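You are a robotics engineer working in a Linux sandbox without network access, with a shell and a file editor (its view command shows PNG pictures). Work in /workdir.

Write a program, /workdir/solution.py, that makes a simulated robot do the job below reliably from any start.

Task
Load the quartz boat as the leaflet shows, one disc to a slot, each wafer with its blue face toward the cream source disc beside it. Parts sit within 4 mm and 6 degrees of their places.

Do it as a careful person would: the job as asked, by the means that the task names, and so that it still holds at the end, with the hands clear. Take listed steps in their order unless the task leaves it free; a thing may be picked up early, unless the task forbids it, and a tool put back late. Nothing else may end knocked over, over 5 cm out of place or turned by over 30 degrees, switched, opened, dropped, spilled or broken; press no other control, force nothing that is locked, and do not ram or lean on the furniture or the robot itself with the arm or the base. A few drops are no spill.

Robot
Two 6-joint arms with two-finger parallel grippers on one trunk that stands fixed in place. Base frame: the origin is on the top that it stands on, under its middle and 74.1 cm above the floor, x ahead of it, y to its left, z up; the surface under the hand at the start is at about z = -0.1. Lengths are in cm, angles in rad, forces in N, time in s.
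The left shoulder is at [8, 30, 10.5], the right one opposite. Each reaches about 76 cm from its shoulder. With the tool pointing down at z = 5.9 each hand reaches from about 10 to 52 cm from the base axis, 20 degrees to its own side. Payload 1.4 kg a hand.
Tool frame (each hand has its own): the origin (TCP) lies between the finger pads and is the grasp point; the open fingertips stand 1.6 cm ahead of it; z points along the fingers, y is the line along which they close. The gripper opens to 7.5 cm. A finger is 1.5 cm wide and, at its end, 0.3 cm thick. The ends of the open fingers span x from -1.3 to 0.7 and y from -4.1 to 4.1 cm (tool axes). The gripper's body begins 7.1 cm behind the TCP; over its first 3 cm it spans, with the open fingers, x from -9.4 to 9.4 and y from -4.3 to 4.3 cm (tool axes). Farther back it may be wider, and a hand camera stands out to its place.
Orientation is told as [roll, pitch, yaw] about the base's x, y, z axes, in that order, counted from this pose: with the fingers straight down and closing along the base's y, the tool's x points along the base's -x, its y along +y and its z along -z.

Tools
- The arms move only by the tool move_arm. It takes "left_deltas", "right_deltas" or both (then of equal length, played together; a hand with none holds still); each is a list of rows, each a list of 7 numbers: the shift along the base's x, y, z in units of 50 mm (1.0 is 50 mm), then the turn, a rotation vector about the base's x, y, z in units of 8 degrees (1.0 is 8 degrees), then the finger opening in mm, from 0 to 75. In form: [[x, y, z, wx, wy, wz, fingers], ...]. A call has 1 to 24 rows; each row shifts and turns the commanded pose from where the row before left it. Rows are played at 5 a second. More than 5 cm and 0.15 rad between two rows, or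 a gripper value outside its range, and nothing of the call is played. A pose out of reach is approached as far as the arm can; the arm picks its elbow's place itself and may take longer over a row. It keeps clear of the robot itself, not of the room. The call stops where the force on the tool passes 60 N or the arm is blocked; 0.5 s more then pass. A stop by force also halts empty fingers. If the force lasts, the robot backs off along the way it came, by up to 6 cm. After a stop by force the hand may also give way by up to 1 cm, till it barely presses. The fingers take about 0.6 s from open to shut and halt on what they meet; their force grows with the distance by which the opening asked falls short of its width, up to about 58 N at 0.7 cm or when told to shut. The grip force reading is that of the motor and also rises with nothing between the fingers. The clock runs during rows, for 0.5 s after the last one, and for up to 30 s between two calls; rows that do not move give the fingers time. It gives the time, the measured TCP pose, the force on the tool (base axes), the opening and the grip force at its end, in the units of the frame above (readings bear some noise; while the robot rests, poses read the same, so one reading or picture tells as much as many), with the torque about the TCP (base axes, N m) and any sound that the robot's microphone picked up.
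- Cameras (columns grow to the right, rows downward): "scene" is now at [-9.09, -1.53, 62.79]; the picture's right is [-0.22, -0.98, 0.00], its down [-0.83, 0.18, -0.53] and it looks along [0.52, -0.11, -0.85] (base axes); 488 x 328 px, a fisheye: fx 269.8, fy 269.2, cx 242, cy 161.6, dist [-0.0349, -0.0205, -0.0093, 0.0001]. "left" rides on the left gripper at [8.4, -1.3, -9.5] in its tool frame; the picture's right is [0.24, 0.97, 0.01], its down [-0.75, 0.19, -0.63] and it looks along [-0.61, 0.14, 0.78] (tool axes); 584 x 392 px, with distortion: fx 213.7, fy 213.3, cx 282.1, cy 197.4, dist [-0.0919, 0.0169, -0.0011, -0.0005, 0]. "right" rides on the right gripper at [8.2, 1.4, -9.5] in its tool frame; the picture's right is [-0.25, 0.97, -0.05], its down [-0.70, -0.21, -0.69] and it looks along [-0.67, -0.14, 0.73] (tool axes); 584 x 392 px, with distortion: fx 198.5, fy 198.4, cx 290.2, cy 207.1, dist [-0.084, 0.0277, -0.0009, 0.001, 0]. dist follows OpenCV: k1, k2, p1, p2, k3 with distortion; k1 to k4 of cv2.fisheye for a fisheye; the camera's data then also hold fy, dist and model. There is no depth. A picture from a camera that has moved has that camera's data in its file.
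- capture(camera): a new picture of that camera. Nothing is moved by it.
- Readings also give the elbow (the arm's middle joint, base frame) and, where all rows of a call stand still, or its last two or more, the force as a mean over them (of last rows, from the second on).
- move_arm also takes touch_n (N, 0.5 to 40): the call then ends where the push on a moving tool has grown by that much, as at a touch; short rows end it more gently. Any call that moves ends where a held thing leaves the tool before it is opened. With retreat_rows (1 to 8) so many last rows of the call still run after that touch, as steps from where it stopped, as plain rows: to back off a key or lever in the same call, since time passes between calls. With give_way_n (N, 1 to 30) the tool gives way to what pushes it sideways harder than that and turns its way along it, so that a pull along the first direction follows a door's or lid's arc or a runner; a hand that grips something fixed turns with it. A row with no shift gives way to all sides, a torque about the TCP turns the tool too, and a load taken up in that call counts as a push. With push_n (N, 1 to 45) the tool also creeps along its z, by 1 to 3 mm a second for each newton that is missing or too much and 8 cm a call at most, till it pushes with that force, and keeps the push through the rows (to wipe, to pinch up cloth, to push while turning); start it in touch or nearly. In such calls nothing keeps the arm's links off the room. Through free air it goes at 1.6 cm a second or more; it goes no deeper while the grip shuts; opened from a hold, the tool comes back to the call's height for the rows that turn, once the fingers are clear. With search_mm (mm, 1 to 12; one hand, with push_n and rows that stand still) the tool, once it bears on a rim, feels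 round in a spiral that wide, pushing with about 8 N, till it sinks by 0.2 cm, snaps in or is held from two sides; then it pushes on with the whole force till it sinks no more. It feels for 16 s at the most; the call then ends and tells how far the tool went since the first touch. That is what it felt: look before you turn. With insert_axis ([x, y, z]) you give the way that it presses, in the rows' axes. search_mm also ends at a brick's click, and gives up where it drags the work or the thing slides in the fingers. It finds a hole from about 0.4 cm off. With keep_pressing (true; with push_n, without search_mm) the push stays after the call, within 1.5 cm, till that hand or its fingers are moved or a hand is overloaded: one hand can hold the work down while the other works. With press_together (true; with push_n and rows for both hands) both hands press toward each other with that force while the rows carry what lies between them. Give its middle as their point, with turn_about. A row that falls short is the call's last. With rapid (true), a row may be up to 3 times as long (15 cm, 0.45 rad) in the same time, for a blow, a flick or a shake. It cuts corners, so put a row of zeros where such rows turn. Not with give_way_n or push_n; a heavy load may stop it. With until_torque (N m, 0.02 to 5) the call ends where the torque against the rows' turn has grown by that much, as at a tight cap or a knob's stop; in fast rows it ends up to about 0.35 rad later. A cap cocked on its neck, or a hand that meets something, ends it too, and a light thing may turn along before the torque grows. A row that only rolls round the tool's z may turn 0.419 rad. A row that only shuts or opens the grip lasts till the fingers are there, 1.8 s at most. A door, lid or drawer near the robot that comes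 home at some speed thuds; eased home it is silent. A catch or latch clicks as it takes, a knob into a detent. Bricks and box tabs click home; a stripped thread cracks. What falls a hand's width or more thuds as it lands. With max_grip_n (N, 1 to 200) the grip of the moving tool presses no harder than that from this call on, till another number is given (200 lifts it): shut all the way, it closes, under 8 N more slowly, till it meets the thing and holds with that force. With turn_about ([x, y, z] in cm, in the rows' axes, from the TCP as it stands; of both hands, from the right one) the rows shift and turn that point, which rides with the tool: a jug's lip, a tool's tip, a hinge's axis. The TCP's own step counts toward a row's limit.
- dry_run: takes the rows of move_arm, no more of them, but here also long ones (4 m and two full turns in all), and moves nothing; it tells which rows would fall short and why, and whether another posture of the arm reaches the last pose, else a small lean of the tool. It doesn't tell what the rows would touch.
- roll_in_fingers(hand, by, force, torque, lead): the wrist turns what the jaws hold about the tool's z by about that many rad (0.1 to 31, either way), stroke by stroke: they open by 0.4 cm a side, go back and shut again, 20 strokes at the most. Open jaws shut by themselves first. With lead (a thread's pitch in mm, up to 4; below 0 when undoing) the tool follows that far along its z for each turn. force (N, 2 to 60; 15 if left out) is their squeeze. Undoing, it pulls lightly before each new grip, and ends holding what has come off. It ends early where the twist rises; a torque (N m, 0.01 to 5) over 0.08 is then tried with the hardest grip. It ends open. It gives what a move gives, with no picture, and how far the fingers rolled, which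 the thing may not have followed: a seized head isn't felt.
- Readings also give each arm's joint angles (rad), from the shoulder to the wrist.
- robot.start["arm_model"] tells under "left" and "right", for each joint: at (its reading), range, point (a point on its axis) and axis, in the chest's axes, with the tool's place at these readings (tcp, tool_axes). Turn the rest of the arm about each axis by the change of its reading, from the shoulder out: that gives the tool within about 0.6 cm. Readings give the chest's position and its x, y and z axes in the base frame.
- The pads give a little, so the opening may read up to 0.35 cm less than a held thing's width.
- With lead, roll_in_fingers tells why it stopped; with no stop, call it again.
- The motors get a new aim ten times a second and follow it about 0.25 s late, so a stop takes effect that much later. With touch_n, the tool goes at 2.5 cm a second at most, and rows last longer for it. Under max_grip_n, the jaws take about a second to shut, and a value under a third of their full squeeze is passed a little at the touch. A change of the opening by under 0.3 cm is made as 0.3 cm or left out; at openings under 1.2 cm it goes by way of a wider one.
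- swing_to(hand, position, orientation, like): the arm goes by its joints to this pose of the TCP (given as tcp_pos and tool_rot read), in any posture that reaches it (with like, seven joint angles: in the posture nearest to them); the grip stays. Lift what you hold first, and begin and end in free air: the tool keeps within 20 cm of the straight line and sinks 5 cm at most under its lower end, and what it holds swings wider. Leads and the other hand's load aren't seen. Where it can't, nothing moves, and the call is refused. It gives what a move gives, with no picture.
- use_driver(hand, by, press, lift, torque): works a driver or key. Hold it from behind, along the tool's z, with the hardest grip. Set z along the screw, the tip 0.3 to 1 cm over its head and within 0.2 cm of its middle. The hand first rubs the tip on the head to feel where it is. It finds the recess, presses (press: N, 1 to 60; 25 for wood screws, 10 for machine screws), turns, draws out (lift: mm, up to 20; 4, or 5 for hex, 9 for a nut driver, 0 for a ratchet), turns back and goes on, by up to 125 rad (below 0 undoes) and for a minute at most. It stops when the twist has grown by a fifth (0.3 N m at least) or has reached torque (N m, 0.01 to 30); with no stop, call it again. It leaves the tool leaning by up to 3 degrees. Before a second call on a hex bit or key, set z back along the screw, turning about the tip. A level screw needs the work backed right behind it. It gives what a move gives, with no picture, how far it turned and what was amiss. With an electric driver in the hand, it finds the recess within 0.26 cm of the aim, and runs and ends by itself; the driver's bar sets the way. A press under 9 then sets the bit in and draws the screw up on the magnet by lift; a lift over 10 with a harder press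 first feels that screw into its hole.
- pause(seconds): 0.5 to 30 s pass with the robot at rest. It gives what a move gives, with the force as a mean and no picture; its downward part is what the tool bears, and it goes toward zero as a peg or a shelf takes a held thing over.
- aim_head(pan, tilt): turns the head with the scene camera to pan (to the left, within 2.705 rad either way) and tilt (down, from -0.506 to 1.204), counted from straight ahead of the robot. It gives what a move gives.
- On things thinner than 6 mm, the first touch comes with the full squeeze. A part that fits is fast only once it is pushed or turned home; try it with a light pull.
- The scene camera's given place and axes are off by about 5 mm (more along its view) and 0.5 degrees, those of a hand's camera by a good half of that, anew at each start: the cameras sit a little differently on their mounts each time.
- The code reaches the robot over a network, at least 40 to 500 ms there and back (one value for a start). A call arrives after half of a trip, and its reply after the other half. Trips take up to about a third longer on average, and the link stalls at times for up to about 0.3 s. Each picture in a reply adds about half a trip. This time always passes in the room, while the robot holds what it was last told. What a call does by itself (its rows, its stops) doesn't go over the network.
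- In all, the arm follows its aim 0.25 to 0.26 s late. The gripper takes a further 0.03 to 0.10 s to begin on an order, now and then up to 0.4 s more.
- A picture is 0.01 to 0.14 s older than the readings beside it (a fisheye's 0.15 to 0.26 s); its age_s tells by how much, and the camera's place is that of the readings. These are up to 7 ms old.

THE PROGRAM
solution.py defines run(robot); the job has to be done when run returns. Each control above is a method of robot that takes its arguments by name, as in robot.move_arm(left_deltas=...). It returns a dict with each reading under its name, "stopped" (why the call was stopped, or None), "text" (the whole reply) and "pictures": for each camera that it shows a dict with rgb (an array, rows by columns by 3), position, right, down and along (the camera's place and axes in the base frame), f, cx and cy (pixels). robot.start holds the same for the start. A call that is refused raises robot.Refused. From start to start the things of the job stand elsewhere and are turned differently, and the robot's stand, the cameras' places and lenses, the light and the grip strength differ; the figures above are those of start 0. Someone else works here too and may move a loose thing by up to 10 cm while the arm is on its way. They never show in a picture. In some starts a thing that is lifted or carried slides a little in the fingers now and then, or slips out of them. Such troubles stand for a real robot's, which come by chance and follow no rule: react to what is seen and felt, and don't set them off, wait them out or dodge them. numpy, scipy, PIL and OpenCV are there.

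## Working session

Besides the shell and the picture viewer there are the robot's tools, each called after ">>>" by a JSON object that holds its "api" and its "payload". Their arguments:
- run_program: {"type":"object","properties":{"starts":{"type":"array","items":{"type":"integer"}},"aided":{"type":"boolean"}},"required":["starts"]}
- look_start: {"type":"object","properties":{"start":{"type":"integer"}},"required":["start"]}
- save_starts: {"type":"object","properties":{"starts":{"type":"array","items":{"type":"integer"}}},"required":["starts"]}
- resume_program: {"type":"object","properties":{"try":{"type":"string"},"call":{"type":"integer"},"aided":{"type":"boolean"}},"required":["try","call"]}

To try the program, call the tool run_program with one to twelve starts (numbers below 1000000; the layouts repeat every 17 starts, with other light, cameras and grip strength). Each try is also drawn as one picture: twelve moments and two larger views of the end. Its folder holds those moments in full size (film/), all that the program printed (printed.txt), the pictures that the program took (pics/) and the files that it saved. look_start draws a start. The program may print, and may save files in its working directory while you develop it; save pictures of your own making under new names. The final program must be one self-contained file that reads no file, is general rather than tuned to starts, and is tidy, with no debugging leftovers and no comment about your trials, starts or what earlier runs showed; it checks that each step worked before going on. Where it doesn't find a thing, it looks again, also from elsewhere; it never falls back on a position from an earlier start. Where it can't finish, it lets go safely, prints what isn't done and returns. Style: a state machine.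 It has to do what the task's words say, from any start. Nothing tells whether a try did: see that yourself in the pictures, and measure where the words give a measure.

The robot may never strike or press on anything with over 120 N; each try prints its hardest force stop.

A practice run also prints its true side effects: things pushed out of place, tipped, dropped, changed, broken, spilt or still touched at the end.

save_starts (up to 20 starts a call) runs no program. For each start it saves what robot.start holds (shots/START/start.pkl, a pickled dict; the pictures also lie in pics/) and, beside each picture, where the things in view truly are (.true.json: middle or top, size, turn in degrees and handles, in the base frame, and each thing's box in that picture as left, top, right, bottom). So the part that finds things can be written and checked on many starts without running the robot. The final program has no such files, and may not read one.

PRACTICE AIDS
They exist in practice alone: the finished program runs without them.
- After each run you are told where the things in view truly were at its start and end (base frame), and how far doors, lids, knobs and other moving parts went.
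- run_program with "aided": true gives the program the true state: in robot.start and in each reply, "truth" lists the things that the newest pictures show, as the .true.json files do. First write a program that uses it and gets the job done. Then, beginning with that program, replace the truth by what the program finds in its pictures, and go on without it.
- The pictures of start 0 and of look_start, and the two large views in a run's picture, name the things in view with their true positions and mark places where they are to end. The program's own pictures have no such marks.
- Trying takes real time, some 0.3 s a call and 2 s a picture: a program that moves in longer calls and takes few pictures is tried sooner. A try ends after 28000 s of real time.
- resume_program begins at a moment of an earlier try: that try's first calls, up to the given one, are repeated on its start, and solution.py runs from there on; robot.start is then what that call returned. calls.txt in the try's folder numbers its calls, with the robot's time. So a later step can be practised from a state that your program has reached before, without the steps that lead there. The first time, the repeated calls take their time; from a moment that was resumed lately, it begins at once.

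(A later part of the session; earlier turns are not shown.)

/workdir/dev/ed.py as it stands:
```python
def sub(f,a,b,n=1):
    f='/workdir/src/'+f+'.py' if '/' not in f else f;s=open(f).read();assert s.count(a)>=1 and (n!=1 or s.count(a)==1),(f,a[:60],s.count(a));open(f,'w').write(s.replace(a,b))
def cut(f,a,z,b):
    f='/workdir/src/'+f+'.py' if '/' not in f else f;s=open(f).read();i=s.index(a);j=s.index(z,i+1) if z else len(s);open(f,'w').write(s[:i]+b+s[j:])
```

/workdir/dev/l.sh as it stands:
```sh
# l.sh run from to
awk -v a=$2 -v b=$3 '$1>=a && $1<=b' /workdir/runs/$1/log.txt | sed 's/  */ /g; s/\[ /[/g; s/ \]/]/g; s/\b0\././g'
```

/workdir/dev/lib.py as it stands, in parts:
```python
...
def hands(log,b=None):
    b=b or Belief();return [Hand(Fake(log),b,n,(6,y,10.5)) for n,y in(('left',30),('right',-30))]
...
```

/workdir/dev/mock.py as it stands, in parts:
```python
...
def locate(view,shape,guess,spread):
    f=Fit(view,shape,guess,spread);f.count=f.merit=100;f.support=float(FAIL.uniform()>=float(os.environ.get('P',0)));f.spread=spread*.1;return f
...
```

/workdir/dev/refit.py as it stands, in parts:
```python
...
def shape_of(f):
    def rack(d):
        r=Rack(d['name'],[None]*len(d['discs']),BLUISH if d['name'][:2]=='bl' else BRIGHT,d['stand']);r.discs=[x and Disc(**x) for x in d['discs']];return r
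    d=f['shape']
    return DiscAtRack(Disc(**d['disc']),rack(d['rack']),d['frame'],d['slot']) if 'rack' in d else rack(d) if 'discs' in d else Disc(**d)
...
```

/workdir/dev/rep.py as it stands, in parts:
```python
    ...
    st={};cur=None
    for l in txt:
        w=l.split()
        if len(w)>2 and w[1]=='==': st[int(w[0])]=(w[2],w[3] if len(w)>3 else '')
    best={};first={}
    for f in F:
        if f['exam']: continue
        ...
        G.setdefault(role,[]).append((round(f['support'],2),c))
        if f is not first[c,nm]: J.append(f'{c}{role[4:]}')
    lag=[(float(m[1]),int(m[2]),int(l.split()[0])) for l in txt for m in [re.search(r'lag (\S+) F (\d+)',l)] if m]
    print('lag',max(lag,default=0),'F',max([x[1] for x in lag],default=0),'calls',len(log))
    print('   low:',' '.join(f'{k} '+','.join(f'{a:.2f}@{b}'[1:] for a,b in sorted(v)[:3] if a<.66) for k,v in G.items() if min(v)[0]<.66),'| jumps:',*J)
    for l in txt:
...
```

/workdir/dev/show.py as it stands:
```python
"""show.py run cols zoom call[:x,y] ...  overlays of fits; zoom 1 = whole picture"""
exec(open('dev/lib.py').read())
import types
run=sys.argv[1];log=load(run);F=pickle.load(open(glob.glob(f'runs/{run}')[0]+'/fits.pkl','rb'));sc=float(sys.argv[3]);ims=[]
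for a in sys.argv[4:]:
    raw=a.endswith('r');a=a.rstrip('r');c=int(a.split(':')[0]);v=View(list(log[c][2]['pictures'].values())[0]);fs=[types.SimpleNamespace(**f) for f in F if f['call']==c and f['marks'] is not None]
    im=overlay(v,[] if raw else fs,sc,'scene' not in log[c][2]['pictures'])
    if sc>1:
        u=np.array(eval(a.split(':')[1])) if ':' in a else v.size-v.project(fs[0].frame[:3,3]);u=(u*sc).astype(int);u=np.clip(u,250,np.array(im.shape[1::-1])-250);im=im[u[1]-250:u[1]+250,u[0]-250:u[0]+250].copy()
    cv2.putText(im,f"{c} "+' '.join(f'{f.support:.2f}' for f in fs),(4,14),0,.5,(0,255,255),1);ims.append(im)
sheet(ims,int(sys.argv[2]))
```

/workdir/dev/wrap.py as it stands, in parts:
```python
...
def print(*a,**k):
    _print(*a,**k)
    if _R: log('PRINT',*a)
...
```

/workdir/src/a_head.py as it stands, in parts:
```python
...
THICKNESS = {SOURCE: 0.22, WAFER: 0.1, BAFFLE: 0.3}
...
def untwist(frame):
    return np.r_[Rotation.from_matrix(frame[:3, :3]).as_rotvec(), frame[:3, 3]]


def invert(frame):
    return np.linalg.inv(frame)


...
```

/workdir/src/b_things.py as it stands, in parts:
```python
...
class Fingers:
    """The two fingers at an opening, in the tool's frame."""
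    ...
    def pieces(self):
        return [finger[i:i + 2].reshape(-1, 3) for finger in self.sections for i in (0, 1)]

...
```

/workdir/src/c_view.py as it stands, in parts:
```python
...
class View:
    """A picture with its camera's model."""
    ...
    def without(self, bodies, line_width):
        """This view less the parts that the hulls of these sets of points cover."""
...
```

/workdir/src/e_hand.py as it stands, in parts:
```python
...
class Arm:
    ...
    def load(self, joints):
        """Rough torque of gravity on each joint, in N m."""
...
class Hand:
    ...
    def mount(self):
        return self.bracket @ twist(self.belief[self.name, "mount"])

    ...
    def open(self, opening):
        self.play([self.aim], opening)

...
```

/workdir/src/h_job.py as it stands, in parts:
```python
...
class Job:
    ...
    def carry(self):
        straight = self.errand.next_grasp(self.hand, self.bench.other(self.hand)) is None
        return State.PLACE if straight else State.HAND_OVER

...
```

>>> {"api": "run_program", "payload": {"starts": [47,62,34,35,36,37,38,39], "aided": true}}

```text
start 47: the program ran to its end; ended at 1153 s after 631 calls; force stops 0; side effects: none; picture: runs/013_start47/film.png
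truly, at the start (base frame, cm): carbide baffle middle [32.8, -42.6, 5.8], turned -2.0 degrees; device wafer middle [40.7, 12.2, 5.7], turned 3.0 degrees; source disc middle [32.8, -40.5, 5.8], turned -2.0 degrees; device wafer middle [40.6, 14.3, 5.7], turned 3.0 degrees; device wafer middle [40.5, 16.3, 5.7], turned 3.0 degrees; source disc middle [32.9, -38.5, 5.8], turned -2.0 degrees; device wafer middle [40.4, 18.4, 5.7], turned 3.0 degrees; device wafer middle [40.3, 20.4, 5.7], turned 3.0 degrees; source disc middle [33.0, -36.4, 5.8], turned -2.0 degrees; device wafer middle [40.2, 22.5, 5.7], turned 3.0 degrees; carbide baffle middle [33.1, -34.3, 5.8], turned -2.0 degrees; transfer cassette middle [32.9, -38.5, 2.2], turned -92.0 degrees; transfer cassette middle [40.4, 17.3, 2.2], turned -87.0 degrees; quartz boat middle [28.6, -9.5, 3.0], turned -105.0 degrees; leaflet middle [56.3, -4.2, 12.5], turned -110.0 degrees; swab tub middle [77.7, 39.0, 6.3], turned -153.0 degrees
truly, at the end (base frame, cm): carbide baffle middle [31.5, 2.0, 6.6], turned 163.0 degrees; device wafer middle [26.9, -15.9, 6.5], turned 165.0 degrees; source disc middle [27.4, -13.9, 6.6], turned 167.0 degrees; device wafer middle [28.5, -10.0, 6.5], turned 166.0 degrees; device wafer middle [30.0, -4.0, 6.5], turned 166.0 degrees; source disc middle [29.0, -8.0, 6.6], turned 165.0 degrees; device wafer middle [29.5, -6.0, 6.5], turned -15.0 degrees; device wafer middle [27.9, -12.0, 6.5], turned -14.0 degrees; source disc middle [30.5, -2.0, 6.6], turned 167.0 degrees; device wafer middle [31.0, 0.1, 6.5], turned -14.0 degrees; carbide baffle middle [26.4, -17.9, 6.6], turned 168.0 degrees; transfer cassette middle [32.9, -38.4, 2.2], turned -92.0 degrees
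The boat is loaded as the leaflet shows.

start 62: the program ran to its end; ended at 1156 s after 683 calls; force stops 0; side effects: none; picture: runs/013_start62/film.png
truly, at the start (base frame, cm): carbide baffle middle [46.8, -37.8, 5.6], turned 23.0 degrees; device wafer middle [35.9, 14.7, 5.4], turned 31.0 degrees; source disc middle [46.0, -35.9, 5.6], turned 23.0 degrees; device wafer middle [34.8, 16.5, 5.4], turned 31.0 degrees; device wafer middle [33.7, 18.4, 5.4], turned 31.0 degrees; source disc middle [45.2, -33.9, 5.6], turned 23.0 degrees; device wafer middle [32.6, 20.2, 5.4], turned 31.0 degrees; device wafer middle [31.5, 22.0, 5.4], turned 31.0 degrees; source disc middle [44.3, -32.0, 5.6], turned 23.0 degrees; device wafer middle [30.4, 23.8, 5.4], turned 31.0 degrees; carbide baffle middle [43.5, -30.0, 5.6], turned 23.0 degrees; transfer cassette middle [45.2, -33.9, 1.9], turned -67.0 degrees; transfer cassette middle [33.2, 19.3, 1.9], turned -59.0 degrees; quartz boat middle [34.5, -5.7, 2.6], turned -85.0 degrees; leaflet middle [62.9, -8.3, 12.4], turned -89.0 degrees; swab tub middle [64.8, 57.9, 6.4], turned -120.0 degrees
truly, at the end (base frame, cm): carbide baffle middle [35.3, -14.7, 6.4], turned 5.0 degrees; device wafer middle [34.8, -8.3, 6.2], turned 5.0 degrees; source disc middle [35.0, -10.5, 6.4], turned 5.0 degrees; device wafer middle [33.7, 4.4, 6.2], turned 5.0 degrees; device wafer middle [34.3, -2.0, 6.2], turned 5.0 degrees; source disc middle [33.9, 2.3, 6.3], turned 5.0 degrees; device wafer middle [34.1, 0.1, 6.2], turned -175.0 degrees; device wafer middle [35.1, -12.6, 6.2], turned -175.0 degrees; source disc middle [34.4, -4.1, 6.3], turned 5.0 degrees; device wafer middle [34.6, -6.2, 6.2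], turned -175.0 degrees; carbide baffle middle [33.6, 6.5, 6.4], turned 5.0 degrees; transfer cassette middle [33.1, 19.3, 1.9], turned -59.0 degrees; transfer cassette middle [45.1, -33.9, 1.9], turned -67.0 degrees
Setback in INSPECT: a disc does not stand as the leaflet shows
The boat is loaded as the leaflet shows.

start 34: the program ran to its end; ended at 1613 s after 868 calls; force stops 0; side effects: none; picture: runs/013_start34/film.png
truly, at the start (base frame, cm): carbide baffle middle [40.7, -38.0, 5.9], turned 48.0 degrees; device wafer middle [27.1, 18.6, 5.8], turned -1.0 degrees; source disc middle [39.2, -36.6, 5.9], turned 48.0 degrees; device wafer middle [27.1, 20.7, 5.8], turned -1.0 degrees; device wafer middle [27.2, 22.8, 5.8], turned -1.0 degrees; source disc middle [37.6, -35.2, 5.9], turned 48.0 degrees; device wafer middle [27.2, 24.8, 5.8], turned -1.0 degrees; device wafer middle [27.3, 26.9, 5.8], turned -1.0 degrees; source disc middle [36.0, -33.8, 5.9], turned 48.0 degrees; device wafer middle [27.3, 29.0, 5.8], turned -1.0 degrees; carbide baffle middle [34.5, -32.4, 5.9], turned 48.0 degrees; transfer cassette middle [37.6, -35.2, 2.3], turned -42.0 degrees; transfer cassette middle [27.2, 23.8, 2.3], turned -91.0 degrees; quartz boat middle [36.6, -7.4, 3.0], turned -79.0 degrees; leaflet middle [62.8, -12.9, 12.8], turned -80.0 degrees; swab tub middle [60.4, 57.4, 6.4], turned -137.0 degrees
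truly, at the end (base frame, cm): carbide baffle middle [34.4, 4.2, 6.7], turned 11.0 degrees; device wafer middle [36.8, -8.0, 6.6], turned -169.0 degrees; source disc middle [36.4, -6.0, 6.7], turned 11.0 degrees; device wafer middle [37.2, -10.1, 6.6], turned 11.0 degrees; device wafer middle [36.0, -4.0, 6.6], turned 11.0 degrees; source disc middle [35.2, 0.1, 6.7], turned -169.0 degrees; device wafer middle [35.6, -1.9, 6.6], turned -169.0 degrees; device wafer middle [34.8, 2.2, 6.6], turned 11.0 degrees; source disc middle [37.6, -12.2, 6.7], turned -169.0 degrees; device wafer middle [38.0, -14.2, 6.6], turned -169.0 degrees; carbide baffle middle [38.4, -16.2, 6.7], turned -159.0 degrees; transfer cassette middle [37.6, -35.2, 2.3], turned -42.0 degrees; transfer cassette middle [27.2, 23.8, 2.3], turned -92.0 degrees
Setback in HAND_OVER: the right hand does not see the wafer that it is to take
Setback in HAND_OVER: the right hand does not see the wafer that it is to take
Setback in HAND_OVER: the right hand does not see the wafer that it is to take
Setback in HAND_OVER: the right hand does not see the wafer that it is to take
The boat is loaded as the leaflet shows.

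start 35: the program ran to its end; ended at 1878 s after 886 calls; force stops 0; side effects: none; picture: runs/013_start35/film.png
truly, at the start (base frame, cm): carbide baffle middle [38.0, -56.4, 5.2], turned 45.0 degrees; device wafer middle [20.6, 2.2, 5.1], turned 48.0 degrees; source disc middle [36.5, -54.9, 5.2], turned 44.0 degrees; device wafer middle [19.0, 3.6, 5.1], turned 48.0 degrees; device wafer middle [17.4, 5.0, 5.1], turned 48.0 degrees; source disc middle [35.0, -53.3, 5.2], turned 45.0 degrees; device wafer middle [15.8, 6.5, 5.1], turned 48.0 degrees; device wafer middle [14.2, 7.9, 5.1], turned 48.0 degrees; source disc middle [33.5, -51.8, 5.2], turned 45.0 degrees; device wafer middle [12.6, 9.3, 5.1], turned 48.0 degrees; carbide baffle middle [32.0, -50.3, 5.2], turned 44.0 degrees; swab tub middle [34.8, 47.1, 5.5], turned -69.0 degrees; transfer cassette middle [35.0, -53.3, 1.5], turned -45.0 degrees; transfer cassette middle [16.6, 5.7, 1.5], turned -42.0 degrees
truly, at the end (base frame, cm): carbide baffle middle [38.0, -56.4, 5.2], turned 45.0 degrees; device wafer middle [35.8, -23.7, 5.9], turned 30.0 degrees; source disc middle [33.7, -20.0, 6.0], turned -150.0 degrees; device wafer middle [29.4, -12.6, 5.9], turned 30.0 degrees; device wafer middle [32.6, -18.2, 5.9], turned 30.0 degrees; source disc middle [30.4, -14.4, 6.0], turned -150.0 degrees; device wafer middle [38.0, -27.4, 5.9], turned -150.0 degrees; device wafer middle [31.5, -16.3, 5.9], turned -150.0 degrees; source disc middle [36.9, -25.5, 6.0], turned -150.0 degrees; device wafer middle [34.8, -21.9, 5.9], turned -150.0 degrees; carbide baffle middle [28.3, -10.8, 6.0], turned -150.0 degrees; swab tub middle [34.8, 47.1, 5.5], turned -69.0 degrees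; quartz boat middle [34.5, -21.4, 2.3], turned -60.0 degrees
Setback in CHOOSE: no baffle can be brought to its slot
Setback in CHOOSE: no baffle can be brought to its slot
Setback in CHOOSE: no baffle can be brought to its slot
Setback in CHOOSE: no baffle can be brought to its slot
Setback in CHOOSE: no baffle can be brought to its slot
Setback in CHOOSE: no baffle can be brought to its slot
Setback in CHOOSE: no baffle can be brought to its slot
Setback in CHOOSE: no baffle can be brought to its slot
Not done: slot 11 of the boat does not hold its baffle as the leaflet shows.

start 36: the program ran to its end; ended at 1367 s after 717 calls; force stops 0; side effects: none; picture: runs/013_start36/film.png
truly, at the start (base frame, cm): carbide baffle middle [27.0, -21.5, 5.8], turned -32.0 degrees; device wafer middle [36.5, 33.4, 5.7], turned -48.0 degrees; source disc middle [28.1, -19.7, 5.8], turned -32.0 degrees; device wafer middle [38.1, 34.9, 5.7], turned -48.0 degrees; device wafer middle [39.7, 36.4, 5.7], turned -48.0 degrees; source disc middle [29.3, -17.8, 5.8], turned -32.0 degrees; device wafer middle [41.4, 37.9, 5.7], turned -48.0 degrees; device wafer middle [43.0, 39.4, 5.7], turned -48.0 degrees; source disc middle [30.4, -16.0, 5.8], turned -32.0 degrees; device wafer middle [44.6, 40.8, 5.7], turned -48.0 degrees; carbide baffle middle [31.6, -14.1, 5.8], turned -32.0 degrees; transfer cassette middle [40.6, 37.2, 2.0], turned -138.0 degrees; transfer cassette middle [29.3, -17.8, 2.0], turned -122.0 degrees; quartz boat middle [34.5, 8.3, 2.8], turned -105.0 degrees; wafer carrier middle [51.6, -52.6, 0.2], turned -102.0 degrees; leaflet middle [59.7, -8.2, 12.9], turned -109.0 degrees
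truly, at the end (base frame, cm): carbide baffle middle [37.8, 20.5, 6.6], turned -15.0 degrees; device wafer middle [32.7, 1.4, 6.5], turned 165.0 degrees; source disc middle [34.9, 9.9, 6.7], turned -15.0 degrees; device wafer middle [34.4, 7.8, 6.5], turned 165.0 degrees; device wafer middle [33.8, 5.7, 6.5], turned -15.0 degrees; source disc middle [33.3, 3.5, 6.6], turned -15.0 degrees; device wafer middle [36.1, 14.1, 6.5], turned 165.0 degrees; device wafer middle [35.5, 12.0, 6.5], turned -15.0 degrees; source disc middle [36.6, 16.3, 6.6], turned -15.0 degrees; device wafer middle [37.2, 18.4, 6.5], turned -15.0 degrees; carbide baffle middle [32.1, -0.7, 6.6], turned -15.0 degrees; transfer cassette middle [40.4, 36.9, 2.0], turned -138.0 degrees
Setback in INSPECT: a disc does not stand as the leaflet shows
Setback in INSPECT: a disc does not stand as the leaflet shows
The boat is loaded as the leaflet shows.

start 37: the program ran to its end; ended at 2320 s after 969 calls; force stops 0; side effects: none; picture: runs/013_start37/film.png
truly, at the start (base frame, cm): carbide baffle middle [23.5, -10.4, 5.4], turned 32.0 degrees; device wafer middle [21.3, 40.1, 5.3], turned 26.0 degrees; source disc middle [22.4, -8.7, 5.4], turned 32.0 degrees; device wafer middle [20.4, 42.0, 5.3], turned 26.0 degrees; device wafer middle [19.5, 43.9, 5.3], turned 26.0 degrees; source disc middle [21.3, -6.9, 5.4], turned 32.0 degrees; device wafer middle [18.5, 45.7, 5.3], turned 26.0 degrees; device wafer middle [17.6, 47.6, 5.3], turned 26.0 degrees; source disc middle [20.2, -5.1, 5.4], turned 32.0 degrees; device wafer middle [16.7, 49.5, 5.3], turned 26.0 degrees; carbide baffle middle [19.1, -3.3, 5.4], turned 32.0 degrees; transfer cassette middle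 [19.0, 44.8, 1.7], turned -64.0 degrees; transfer cassette middle [21.3, -6.9, 1.7], turned -58.0 degrees; cleanroom wipe middle [36.0, -61.1, 11.4], its own corners [[41.5, -51.9, 11.4], [27.2, -55.6, 11.4], [30.6, -70.0, 11.4], [44.7, -66.1, 11.9]], 100% lying open; wafer carrier middle [73.5, -27.9, 0.1], turned -76.0 degrees; swab tub middle [52.5, 86.2, 6.2], turned -57.0 degrees
truly, at the end (base frame, cm): carbide baffle middle [33.2, 10.6, 6.2], turned 11.0 degrees; device wafer middle [32.7, 12.7, 6.0], turned -169.0 degrees; source disc middle [32.3, 14.7, 6.2], turned 11.0 degrees; device wafer middle [30.3, 25.0, 6.0], turned -168.0 degrees; device wafer middle [30.7, 23.0, 6.0], turned 11.0 degrees; source disc middle [29.8, 27.1, 6.2], turned 12.0 degrees; device wafer middle [29.4, 29.1, 6.0], turned 12.0 degrees; device wafer middle [31.9, 16.8, 6.0], turned 11.0 degrees; source disc middle [31.1, 20.9, 6.2], turned 11.0 degrees; device wafer middle [31.5, 18.8, 6.0], turned -169.0 degrees; carbide baffle middle [29.0, 31.1, 6.2], turned 11.0 degrees; quartz boat middle [31.4, 19.3, 2.5], turned -79.0 degrees
Setback in PICK: the left arm was halted (left hand out of reach, approached as far as the arm can)
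Setback in PICK: the left arm was halted (left hand out of reach, approached as far as the arm can)
Setback in PICK: the left arm was halted (left hand out of reach, approached as far as the arm can)
Setback in PICK: the left arm was halted (left hand out of reach, approached as far as the arm can)
Setback in PICK: the left arm was halted (left hand out of reach, approached as far as the arm can)
Setback in PICK: the left arm was halted (left hand out of reach, approached as far as the arm can)
Setback in PICK: the left arm was halted (left hand out of reach, approached as far as the arm can)
The boat is loaded as the leaflet shows.

start 38: the program ran to its end; ended at 1368 s after 622 calls; force stops 0; side effects: none; picture: runs/013_start38/film.png
truly, at the start (base frame, cm): 
truly, at the end (base frame, cm): carbide baffle middle [37.3, 12.8, 6.5], turned -2.0 degrees; device wafer middle [37.0, 6.5, 6.3], turned 178.0 degrees; source disc middle [37.1, 8.6, 6.5], turned -2.0 degrees; device wafer middle [37.2, 10.7, 6.3], turned -2.0 degrees; device wafer middle [37.0, 4.4, 6.3], turned -2.0 degrees; source disc middle [36.9, 2.3, 6.4], turned -2.0 degrees; device wafer middle [36.6, -6.2, 6.3], turned 178.0 degrees; device wafer middle [36.8, 0.2, 6.3], turned 178.0 degrees; source disc middle [36.7, -4.1, 6.5], turned -2.0 degrees; device wafer middle [36.7, -2.0, 6.3], turned -2.0 degrees; carbide baffle middle [36.5, -8.3, 6.5], turned -2.0 degrees; transfer cassette middle [26.1, 30.2, 2.0], turned -123.0 degrees; transfer cassette middle [35.7, -24.1, 2.0], turned -70.0 degrees
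The boat is loaded as the leaflet shows.

start 39: the program ran to its end; ended at 1030 s after 587 calls; force stops 0; side effects: none; picture: runs/013_start39/film.png
truly, at the start (base frame, cm): carbide baffle middle [30.1, -37.7, 5.0], turned -35.0 degrees; device wafer middle [36.8, 26.3, 4.9], turned 21.0 degrees; source disc middle [31.3, -36.0, 5.0], turned -35.0 degrees; device wafer middle [36.1, 28.3, 4.9], turned 21.0 degrees; device wafer middle [35.4, 30.2, 4.9], turned 21.0 degrees; source disc middle [32.4, -34.3, 5.0], turned -35.0 degrees; device wafer middle [34.6, 32.1, 4.9], turned 21.0 degrees; device wafer middle [33.9, 34.1, 4.9], turned 21.0 degrees; source disc middle [33.6, -32.6, 5.0], turned -35.0 degrees; device wafer middle [33.2, 36.0, 4.9], turned 21.0 degrees; carbide baffle middle [34.8, -30.9, 5.0], turned -35.0 degrees; transfer cassette middle [35.0, 31.1, 1.4], turned -69.0 degrees; transfer cassette middle [32.4, -34.3, 1.4], turned -125.0 degrees; quartz boat middle [36.3, -4.2, 2.2], turned -93.0 degrees; leaflet middle [63.1, 0.3, 11.6], turned -82.0 degrees; wafer carrier middle [65.9, -60.2, -0.2], turned -90.0 degrees
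truly, at the end (base frame, cm): carbide baffle middle [36.8, 7.7, 5.8], turned -2.0 degrees; device wafer middle [36.0, -10.9, 5.7], turned 177.0 degrees; source disc middle [36.7, 3.5, 5.8], turned -3.0 degrees; device wafer middle [36.5, -0.7, 5.7], turned -3.0 degrees; device wafer middle [36.3, -4.8, 5.7], turned 177.0 degrees; source disc middle [36.1, -8.9, 5.8], turned -3.0 degrees; device wafer middle [36.6, 1.5, 5.7], turned 177.0 degrees; device wafer middle [36.7, 5.6, 5.7], turned -3.0 degrees; source disc middle [36.4, -2.6, 5.8], turned -3.0 degrees; device wafer middle [36.2, -6.8, 5.7], turned -3.0 degrees; carbide baffle middle [35.9, -13.0, 5.8], turned -3.0 degrees; transfer cassette middle [35.0, 31.1, 1.4], turned -69.0 degrees; transfer cassette middle [32.4, -34.3, 1.4], turned -125.0 degrees
The boat is loaded as the leaflet shows.
```

```bash
cd /workdir && export OMP_NUM_THREADS=1 OPENBLAS_NUM_THREADS=1; cat > tmp/e.py <<'E'
exec(open('dev/ed.py').read())
cut('dev/rep.py',"    for l in txt:\n        if 'PRINT'",None,'''    P={}
    for l in txt:
        if 'PRINT' in l and 'is loaded as' not in l or '!!' in l: P.setdefault(' '.join(l.split()[2:])[:50].replace('Setback in ',''),[]).append(l.split()[0])
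    for k,v in P.items(): print('   ',k,*v)
''')
sub('dev/rep.py','if a<.66','if a<.6');sub('dev/rep.py','min(v)[0]<.66','min(v)[0]<.6')
sub('dev/rep.py',"if f is not first[c,nm]:","if f is not first[c,nm] and nm in THICKNESS:")
E
python tmp/e.py; python dev/rep.py '013*'
```

```text
013_start34 OK err [0.09 0.03 0.03] tilt 1 spin [0, 0, 1, 1, 0, 1] racktilt 0 lag (0.8, 8, 695) F 11 calls 869
   low: plac.oth.D .57@497 hand.oth.D .00@305,.00@544 | jumps: 188.oth.D 397.oth.D 487.oth.D 737.oth.D
    HAND_OVER: the right hand does not see  305 439 527 544
013_start35 OK err [22.94 14.47  0.83] tilt 1 spin [1, 1, 1, 1, 1, 1] racktilt 0 lag (0.64, 1, 371) F 6 calls 887
   low: iden .55@663 pick.own .59@427,.59@430,.59@477 plac.own.D .56@341,.58@459,.58@547 plac.oth.D .53@544 hand.own.D .53@315 | jumps: 494.oth.D 599.oth.D
    CHOOSE: no baffle can be brought to its 605 641 676 712 779 814 848 884
    Not done: slot 11 of the boat does not hold its ba 884
013_start36 OK err [0.08 0.08 0.09] tilt 1 spin [2, 1, 1, 1, 1, 1] racktilt 0 lag (0.64, 1, 597) F 11 calls 718
   low:  | jumps: 484.oth.D
    INSPECT: a disc does not stand as the l 517 666
013_start37 OK err [0.13 0.11 0.07] tilt 1 spin [0, 0, 0, 0, 0, 0] racktilt 0 lag (0.93, 5, 782) F 11 calls 970
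   low: pick.own .59@583 | jumps: 900.oth.D
    None [('left hand out of reach, approached as far  213 251 288 331 401 441 481
    PICK: the left arm was halted (left han 213 251 288 331 401 441 481
013_start38 OK err [0.06 0.08 0.05] tilt 1 spin [1, 1, 1, 1, 1, 1] racktilt 0 lag (0.67, 1, 497) F 11 calls 623
   low: hand.own.D .58@470 | jumps:
013_start39 OK err [0.08 0.12 0.02] tilt 1 spin [3, 1, 1, 1, 1, 1] racktilt 0 lag (0.66, 1, 556) F 11 calls 588
   low:  | jumps: 568.oth.D
013_start47 OK err [0.12 0.1  0.02] tilt 1 spin [1, 0, 1, 0, 1, 3] racktilt 0 lag (0.54, 1, 604) F 9 calls 632
   low: iden .57@63 pick.own .54@205,.54@294,.56@248 pick.own.D .58@298 plac.oth .56@394,.57@382 | jumps: 235.oth.D
013_start62 OK err [0.09 0.1  0.09] tilt 1 spin [1, 1, 1, 1, 0, 2] racktilt 0 lag (1.4, 7, 611) F 12 calls 684
   low:  | jumps: 552.oth.D 618.oth.D
    INSPECT: a disc does not stand as the l 529
```

```bash
cd /workdir && export OMP_NUM_THREADS=1 OPENBLAS_NUM_THREADS=1; for c in 305 439 527 544; do sh dev/l.sh 013_start34 $((c-9)) $c | grep "fit\|== HAND" | cut -c1-120; done; rm -f tmp/a.png; python dev/show.py 013_start34 3 1.6 305:292,190 439:292,190 544:292,190
```

```text
298 fit l wafer 65 .83 m 53 chi .9 [.04 .11 -.24 .01 .08 -.05] sd [2.48 .1 .21]
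298 == HAND_OVER left 75 ('white cassette', 1) -> 6
301 fit l wafer 58 .74 m 43 chi .3 [.04 -.01 -.02 .01 .07 -.01] sd [2.5 .1 .19]
305 fit r wafer 0 .00 m -inf chi .0 [. . -. -. -. .] sd [2.54 .34 .32]
305 fit r wafer 0 .00 m -inf chi .0 [. . -. -. -. .] sd [2.54 .34 .32]
305 fit r wafer 0 .00 m -inf chi .0 [. . -. -. -. .] sd [4.28 .53 .45]
430 fit l wafer 59 .77 m 45 chi .5 [.01 .07 -.14 .01 .03 -.05] sd [2.46 .13 .2]
433 fit l wafer 71 .89 m 63 chi .7 [.02 .04 -.2 .01 .06 -.06] sd [2.48 .12 .19]
433 == HAND_OVER left 76 ('white cassette', 3) -> 6
435 fit l wafer 59 .75 m 44 chi .3 [.02 -.03 -.04 .01 .04 -.] sd [2.5 .12 .19]
439 fit r wafer 10 .91 m 9 chi .6 [.03 .13 -.11 .06 .08 -.02] sd [2.54 .06 .3]
439 fit r wafer 10 .91 m 9 chi .6 [.03 .13 -.11 .06 .08 -.02] sd [2.54 .06 .3]
518 fit l wafer 56 .76 m 42 chi .6 [.09 -.03 -.02 .02 .14 -.] sd [2.46 .15 .19]
521 fit l wafer 74 .96 m 71 chi .7 [.03 .09 -.2 .01 .07 -.02] sd [2.48 .13 .18]
521 == HAND_OVER left 77 ('white cassette', 4) -> 6
523 fit l wafer 60 .78 m 47 chi .5 [.02 .09 -.11 .01 .03 .02] sd [2.5 .13 .18]
527 fit r wafer 11 .92 m 8 chi 1.4 [.08 .17 -.29 .17 .25 -.06] sd [2.54 .04 .3]
527 fit r wafer 11 .92 m 8 chi 1.4 [.08 .17 -.29 .17 .25 -.06] sd [2.54 .04 .3]
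527 fit r wafer 11 .92 m 9 chi 1.2 [.85 .15 -.31 .17 .25 -.05] sd [3.96 .06 .45]
535 fit l wafer 75 .96 m 72 chi .3 [-.01 -. .09 . -.02 .03] sd [2.55 .13 .17]
537 fit l wafer 75 .96 m 72 chi .3 [.01 -.01 .01 -. -.02 .09] sd [2.57 .13 .17]
537 == HAND_OVER left 77 ('white cassette', 4) -> 6
540 fit l wafer 53 .69 m 36 chi .3 [.04 -.03 -.01 . .04 .05] sd [2.59 .13 .17]
544 fit r wafer 0 .00 m -inf chi .0 [-. -. . -. . .] sd [2.63 .34 .31]
544 fit r wafer 0 .00 m -inf chi .0 [-. -. . -. . .] sd [2.63 .34 .31]
544 fit r wafer 0 .00 m -inf chi .0 [-. -. . -. . .] sd [4.33 .52 .46]
```

View /workdir/tmp/a.png

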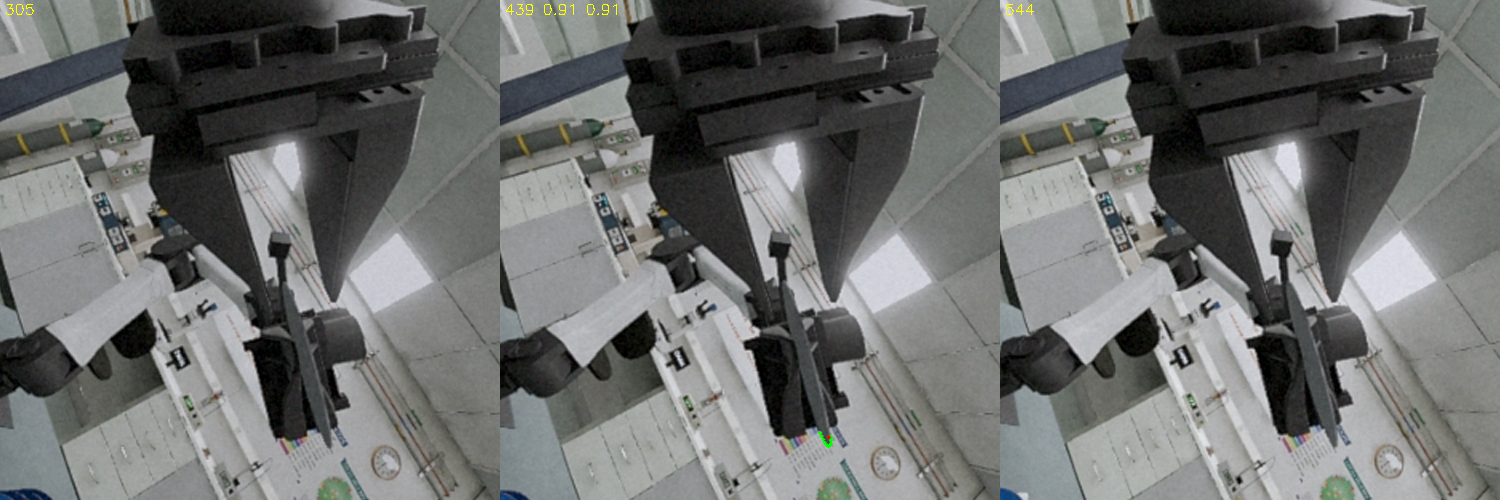

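```bash
cd /workdir && export OMP_NUM_THREADS=1 OPENBLAS_NUM_THREADS=1; cat > tmp/t.py <<'E'
exec(open('dev/refit.py').read().split("if __name__")[0])
log=load('013_start34');F=pickle.load(open('runs/013_start34/fits.pkl','rb'));H=hands(log)
for c in(305,439,527,544):
    f=[f for f in F if f['call']==c][0];v=View(log[c][2]['pictures']['right']).without([carry(invert(H[1].mount()),p) for p in Fingers(2.6).pieces()],7)
    x=locate(v,shape_of(f),f['guesses'][0],f['spread']);print(c,x.count,x.support,untwist(invert(x.guess)@x.frame))
E
python tmp/t.py; sh dev/l.sh 013_start37 203 213 | cut -c1-120 | grep -v " rec "; grep "== PICK" runs/013_start37/log.txt | sed -n 4,14p | tr '\n' ';'; python - <<'E'
import pickle,numpy as np
log=pickle.load(open('/workdir/runs/013_start37/log.pkl','rb'))
for c in [210,211,212,213,251,288,331,401]:
    n,k,o=log[c]
    if n=='move_arm': print(c,[(a,len(b)) for a,b in k.items()],o['left_tcp_pos'],o['left_tool_rot'],o['left_joint angles'],[o[x] for x in o if 'reach' in x])
E
```

```text
305 94 0.8468468468468469 [-0.    0.01  0.    0.08  0.25 -0.23]
439 94 0.8545454545454545 [-0.    0.01  0.    0.06  0.05 -0.21]
527 91 0.8272727272727273 [ 0.    0.01  0.    0.19  0.25 -0.12]
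544 90 0.8181818181818182 [ 0.    0.01  0.    0.14  0.3  -0.11]
203 fit r boat 196 .85 m 166 chi .8 [-.01 .05 .01 -.06 -.02 .07]
205 fit r boat 119 .89 m 104 chi 1.3 [.04 .03 -.1 .06 .17 -.03]
205 == CHOOSE
205 == PICK left 11 ('white cassette', 0) -> 9
209 fit l white cassette 100 .76 m 65 chi 3.3 [-.1 .38 .49 -.35 -.15 -.01]
209 fit l white cassette 98 .75 m 71 chi 1.6 [. .09 .65 -.39 -.18 -.]
209 l off [.37 4.6] [-.29 -4.74 -.47 -4.37 -.34 -.74] lag .38 F 2
210 l off [.19 .16] [.75 -.71 .11 -.07 -.14 -.11] lag .56 F 2
211 l off [.02 .06] [.12 -.17 .05 .06 -.01 -.] lag .49 F 5
212 fit l white cassette 159 .76 m 119 chi 1.6 [-.03 .24 .17 -.13 -.07 .01]
212 fit l white cassette 156 .75 m 116 chi .9 [.04 .17 .25 -.14 -.09 .04]
212 l off [.1 .1] [.66 -.2 .51 .04 -.04 -.09] lag .49 F 5
212 l off [.11 2.58] [.66 -.2 .51 -1.19 -.06 2.28] lag .49 F 5
213 !! None [('left hand out of reach, approached as far as the arm can', "row 1 (row 1: the arm would meet the robot's 
213 PRINT Setback in PICK: the left arm was halted (left hand out of reach, approached as far as the arm can)
213 == RECOVER
205 == PICK left 11 ('white cassette', 0) -> 9;248 == PICK left 12 ('white cassette', 0) -> 9;285 == PICK left 12 ('white cassette', 0) -> 9;324 == PICK left 11 ('white cassette', 0) -> 9;398 == PICK left 12 ('white cassette', 0) -> 9;438 == PICK left 12 ('white cassette', 0) -> 9;477 == PICK left 12 ('white cassette', 0) -> 6;517 == PICK left 8 ('white cassette', 0) -> 6;575 == PICK left 76 ('white cassette', 1) -> 7;618 == PICK left 75 ('white cassette', 2) -> 1;659 == PICK left 74 ('white cassette', 3) -> 4;210 [('left_deltas', 11)] [12.91, 47.79, 10.93] [0.031, 1.0, -2.648] [-2.206, -0.358, 0.0, 2.66, 1.108, 0.593, 1.269] []
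211 [('left_deltas', 1)] [12.73, 47.82, 10.89] [0.018, 0.991, -2.651] [-2.217, -0.368, 0.0, 2.66, 1.108, 0.602, 1.271] []
213 [('left_deltas', 7)] [12.75, 47.86, 10.85] [0.019, 0.989, -2.648] [-2.213, -0.368, 0.0, 2.662, 1.103, 0.602, 1.278] ["row 1 (row 1: the arm would meet the robot's body; short by 0.3 cm and 0.0 rad)"]
251 [('left_deltas', 11)] [13.26, 47.9, 11.51] [0.021, 1.068, -2.644] [-2.21, -0.349, 0.0, 2.681, 1.1, 0.527, 1.25] ["row 10 (row 10: the arm would meet the robot's body; short by 0.4 cm and 0.0 rad)"]
288 [('left_deltas', 11)] [13.31, 48.01, 11.49] [-0.003, 1.084, -2.672] [-2.203, -0.335, 0.0, 2.686, 1.08, 0.51, 1.241] ["row 9 (row 9: the arm would meet the robot's body; short by 0.4 cm and 0.0 rad)"]
331 [('left_deltas', 7)] [12.7, 47.82, 10.92] [-0.012, 0.993, -2.667] [-2.222, -0.386, 0.0, 2.67, 1.098, 0.597, 1.274] ["row 1 (row 1: the arm would meet the robot's body; short by 0.3 cm and 0.0 rad)"]
401 [('left_deltas', 11)] [13.33, 47.93, 11.61] [0.005, 1.084, -2.658] [-2.206, -0.347, 0.0, 2.688, 1.089, 0.51, 1.248] ["row 9 (row 9: the arm would meet the robot's body; short by 0.4 cm and 0.0 rad)"]
```

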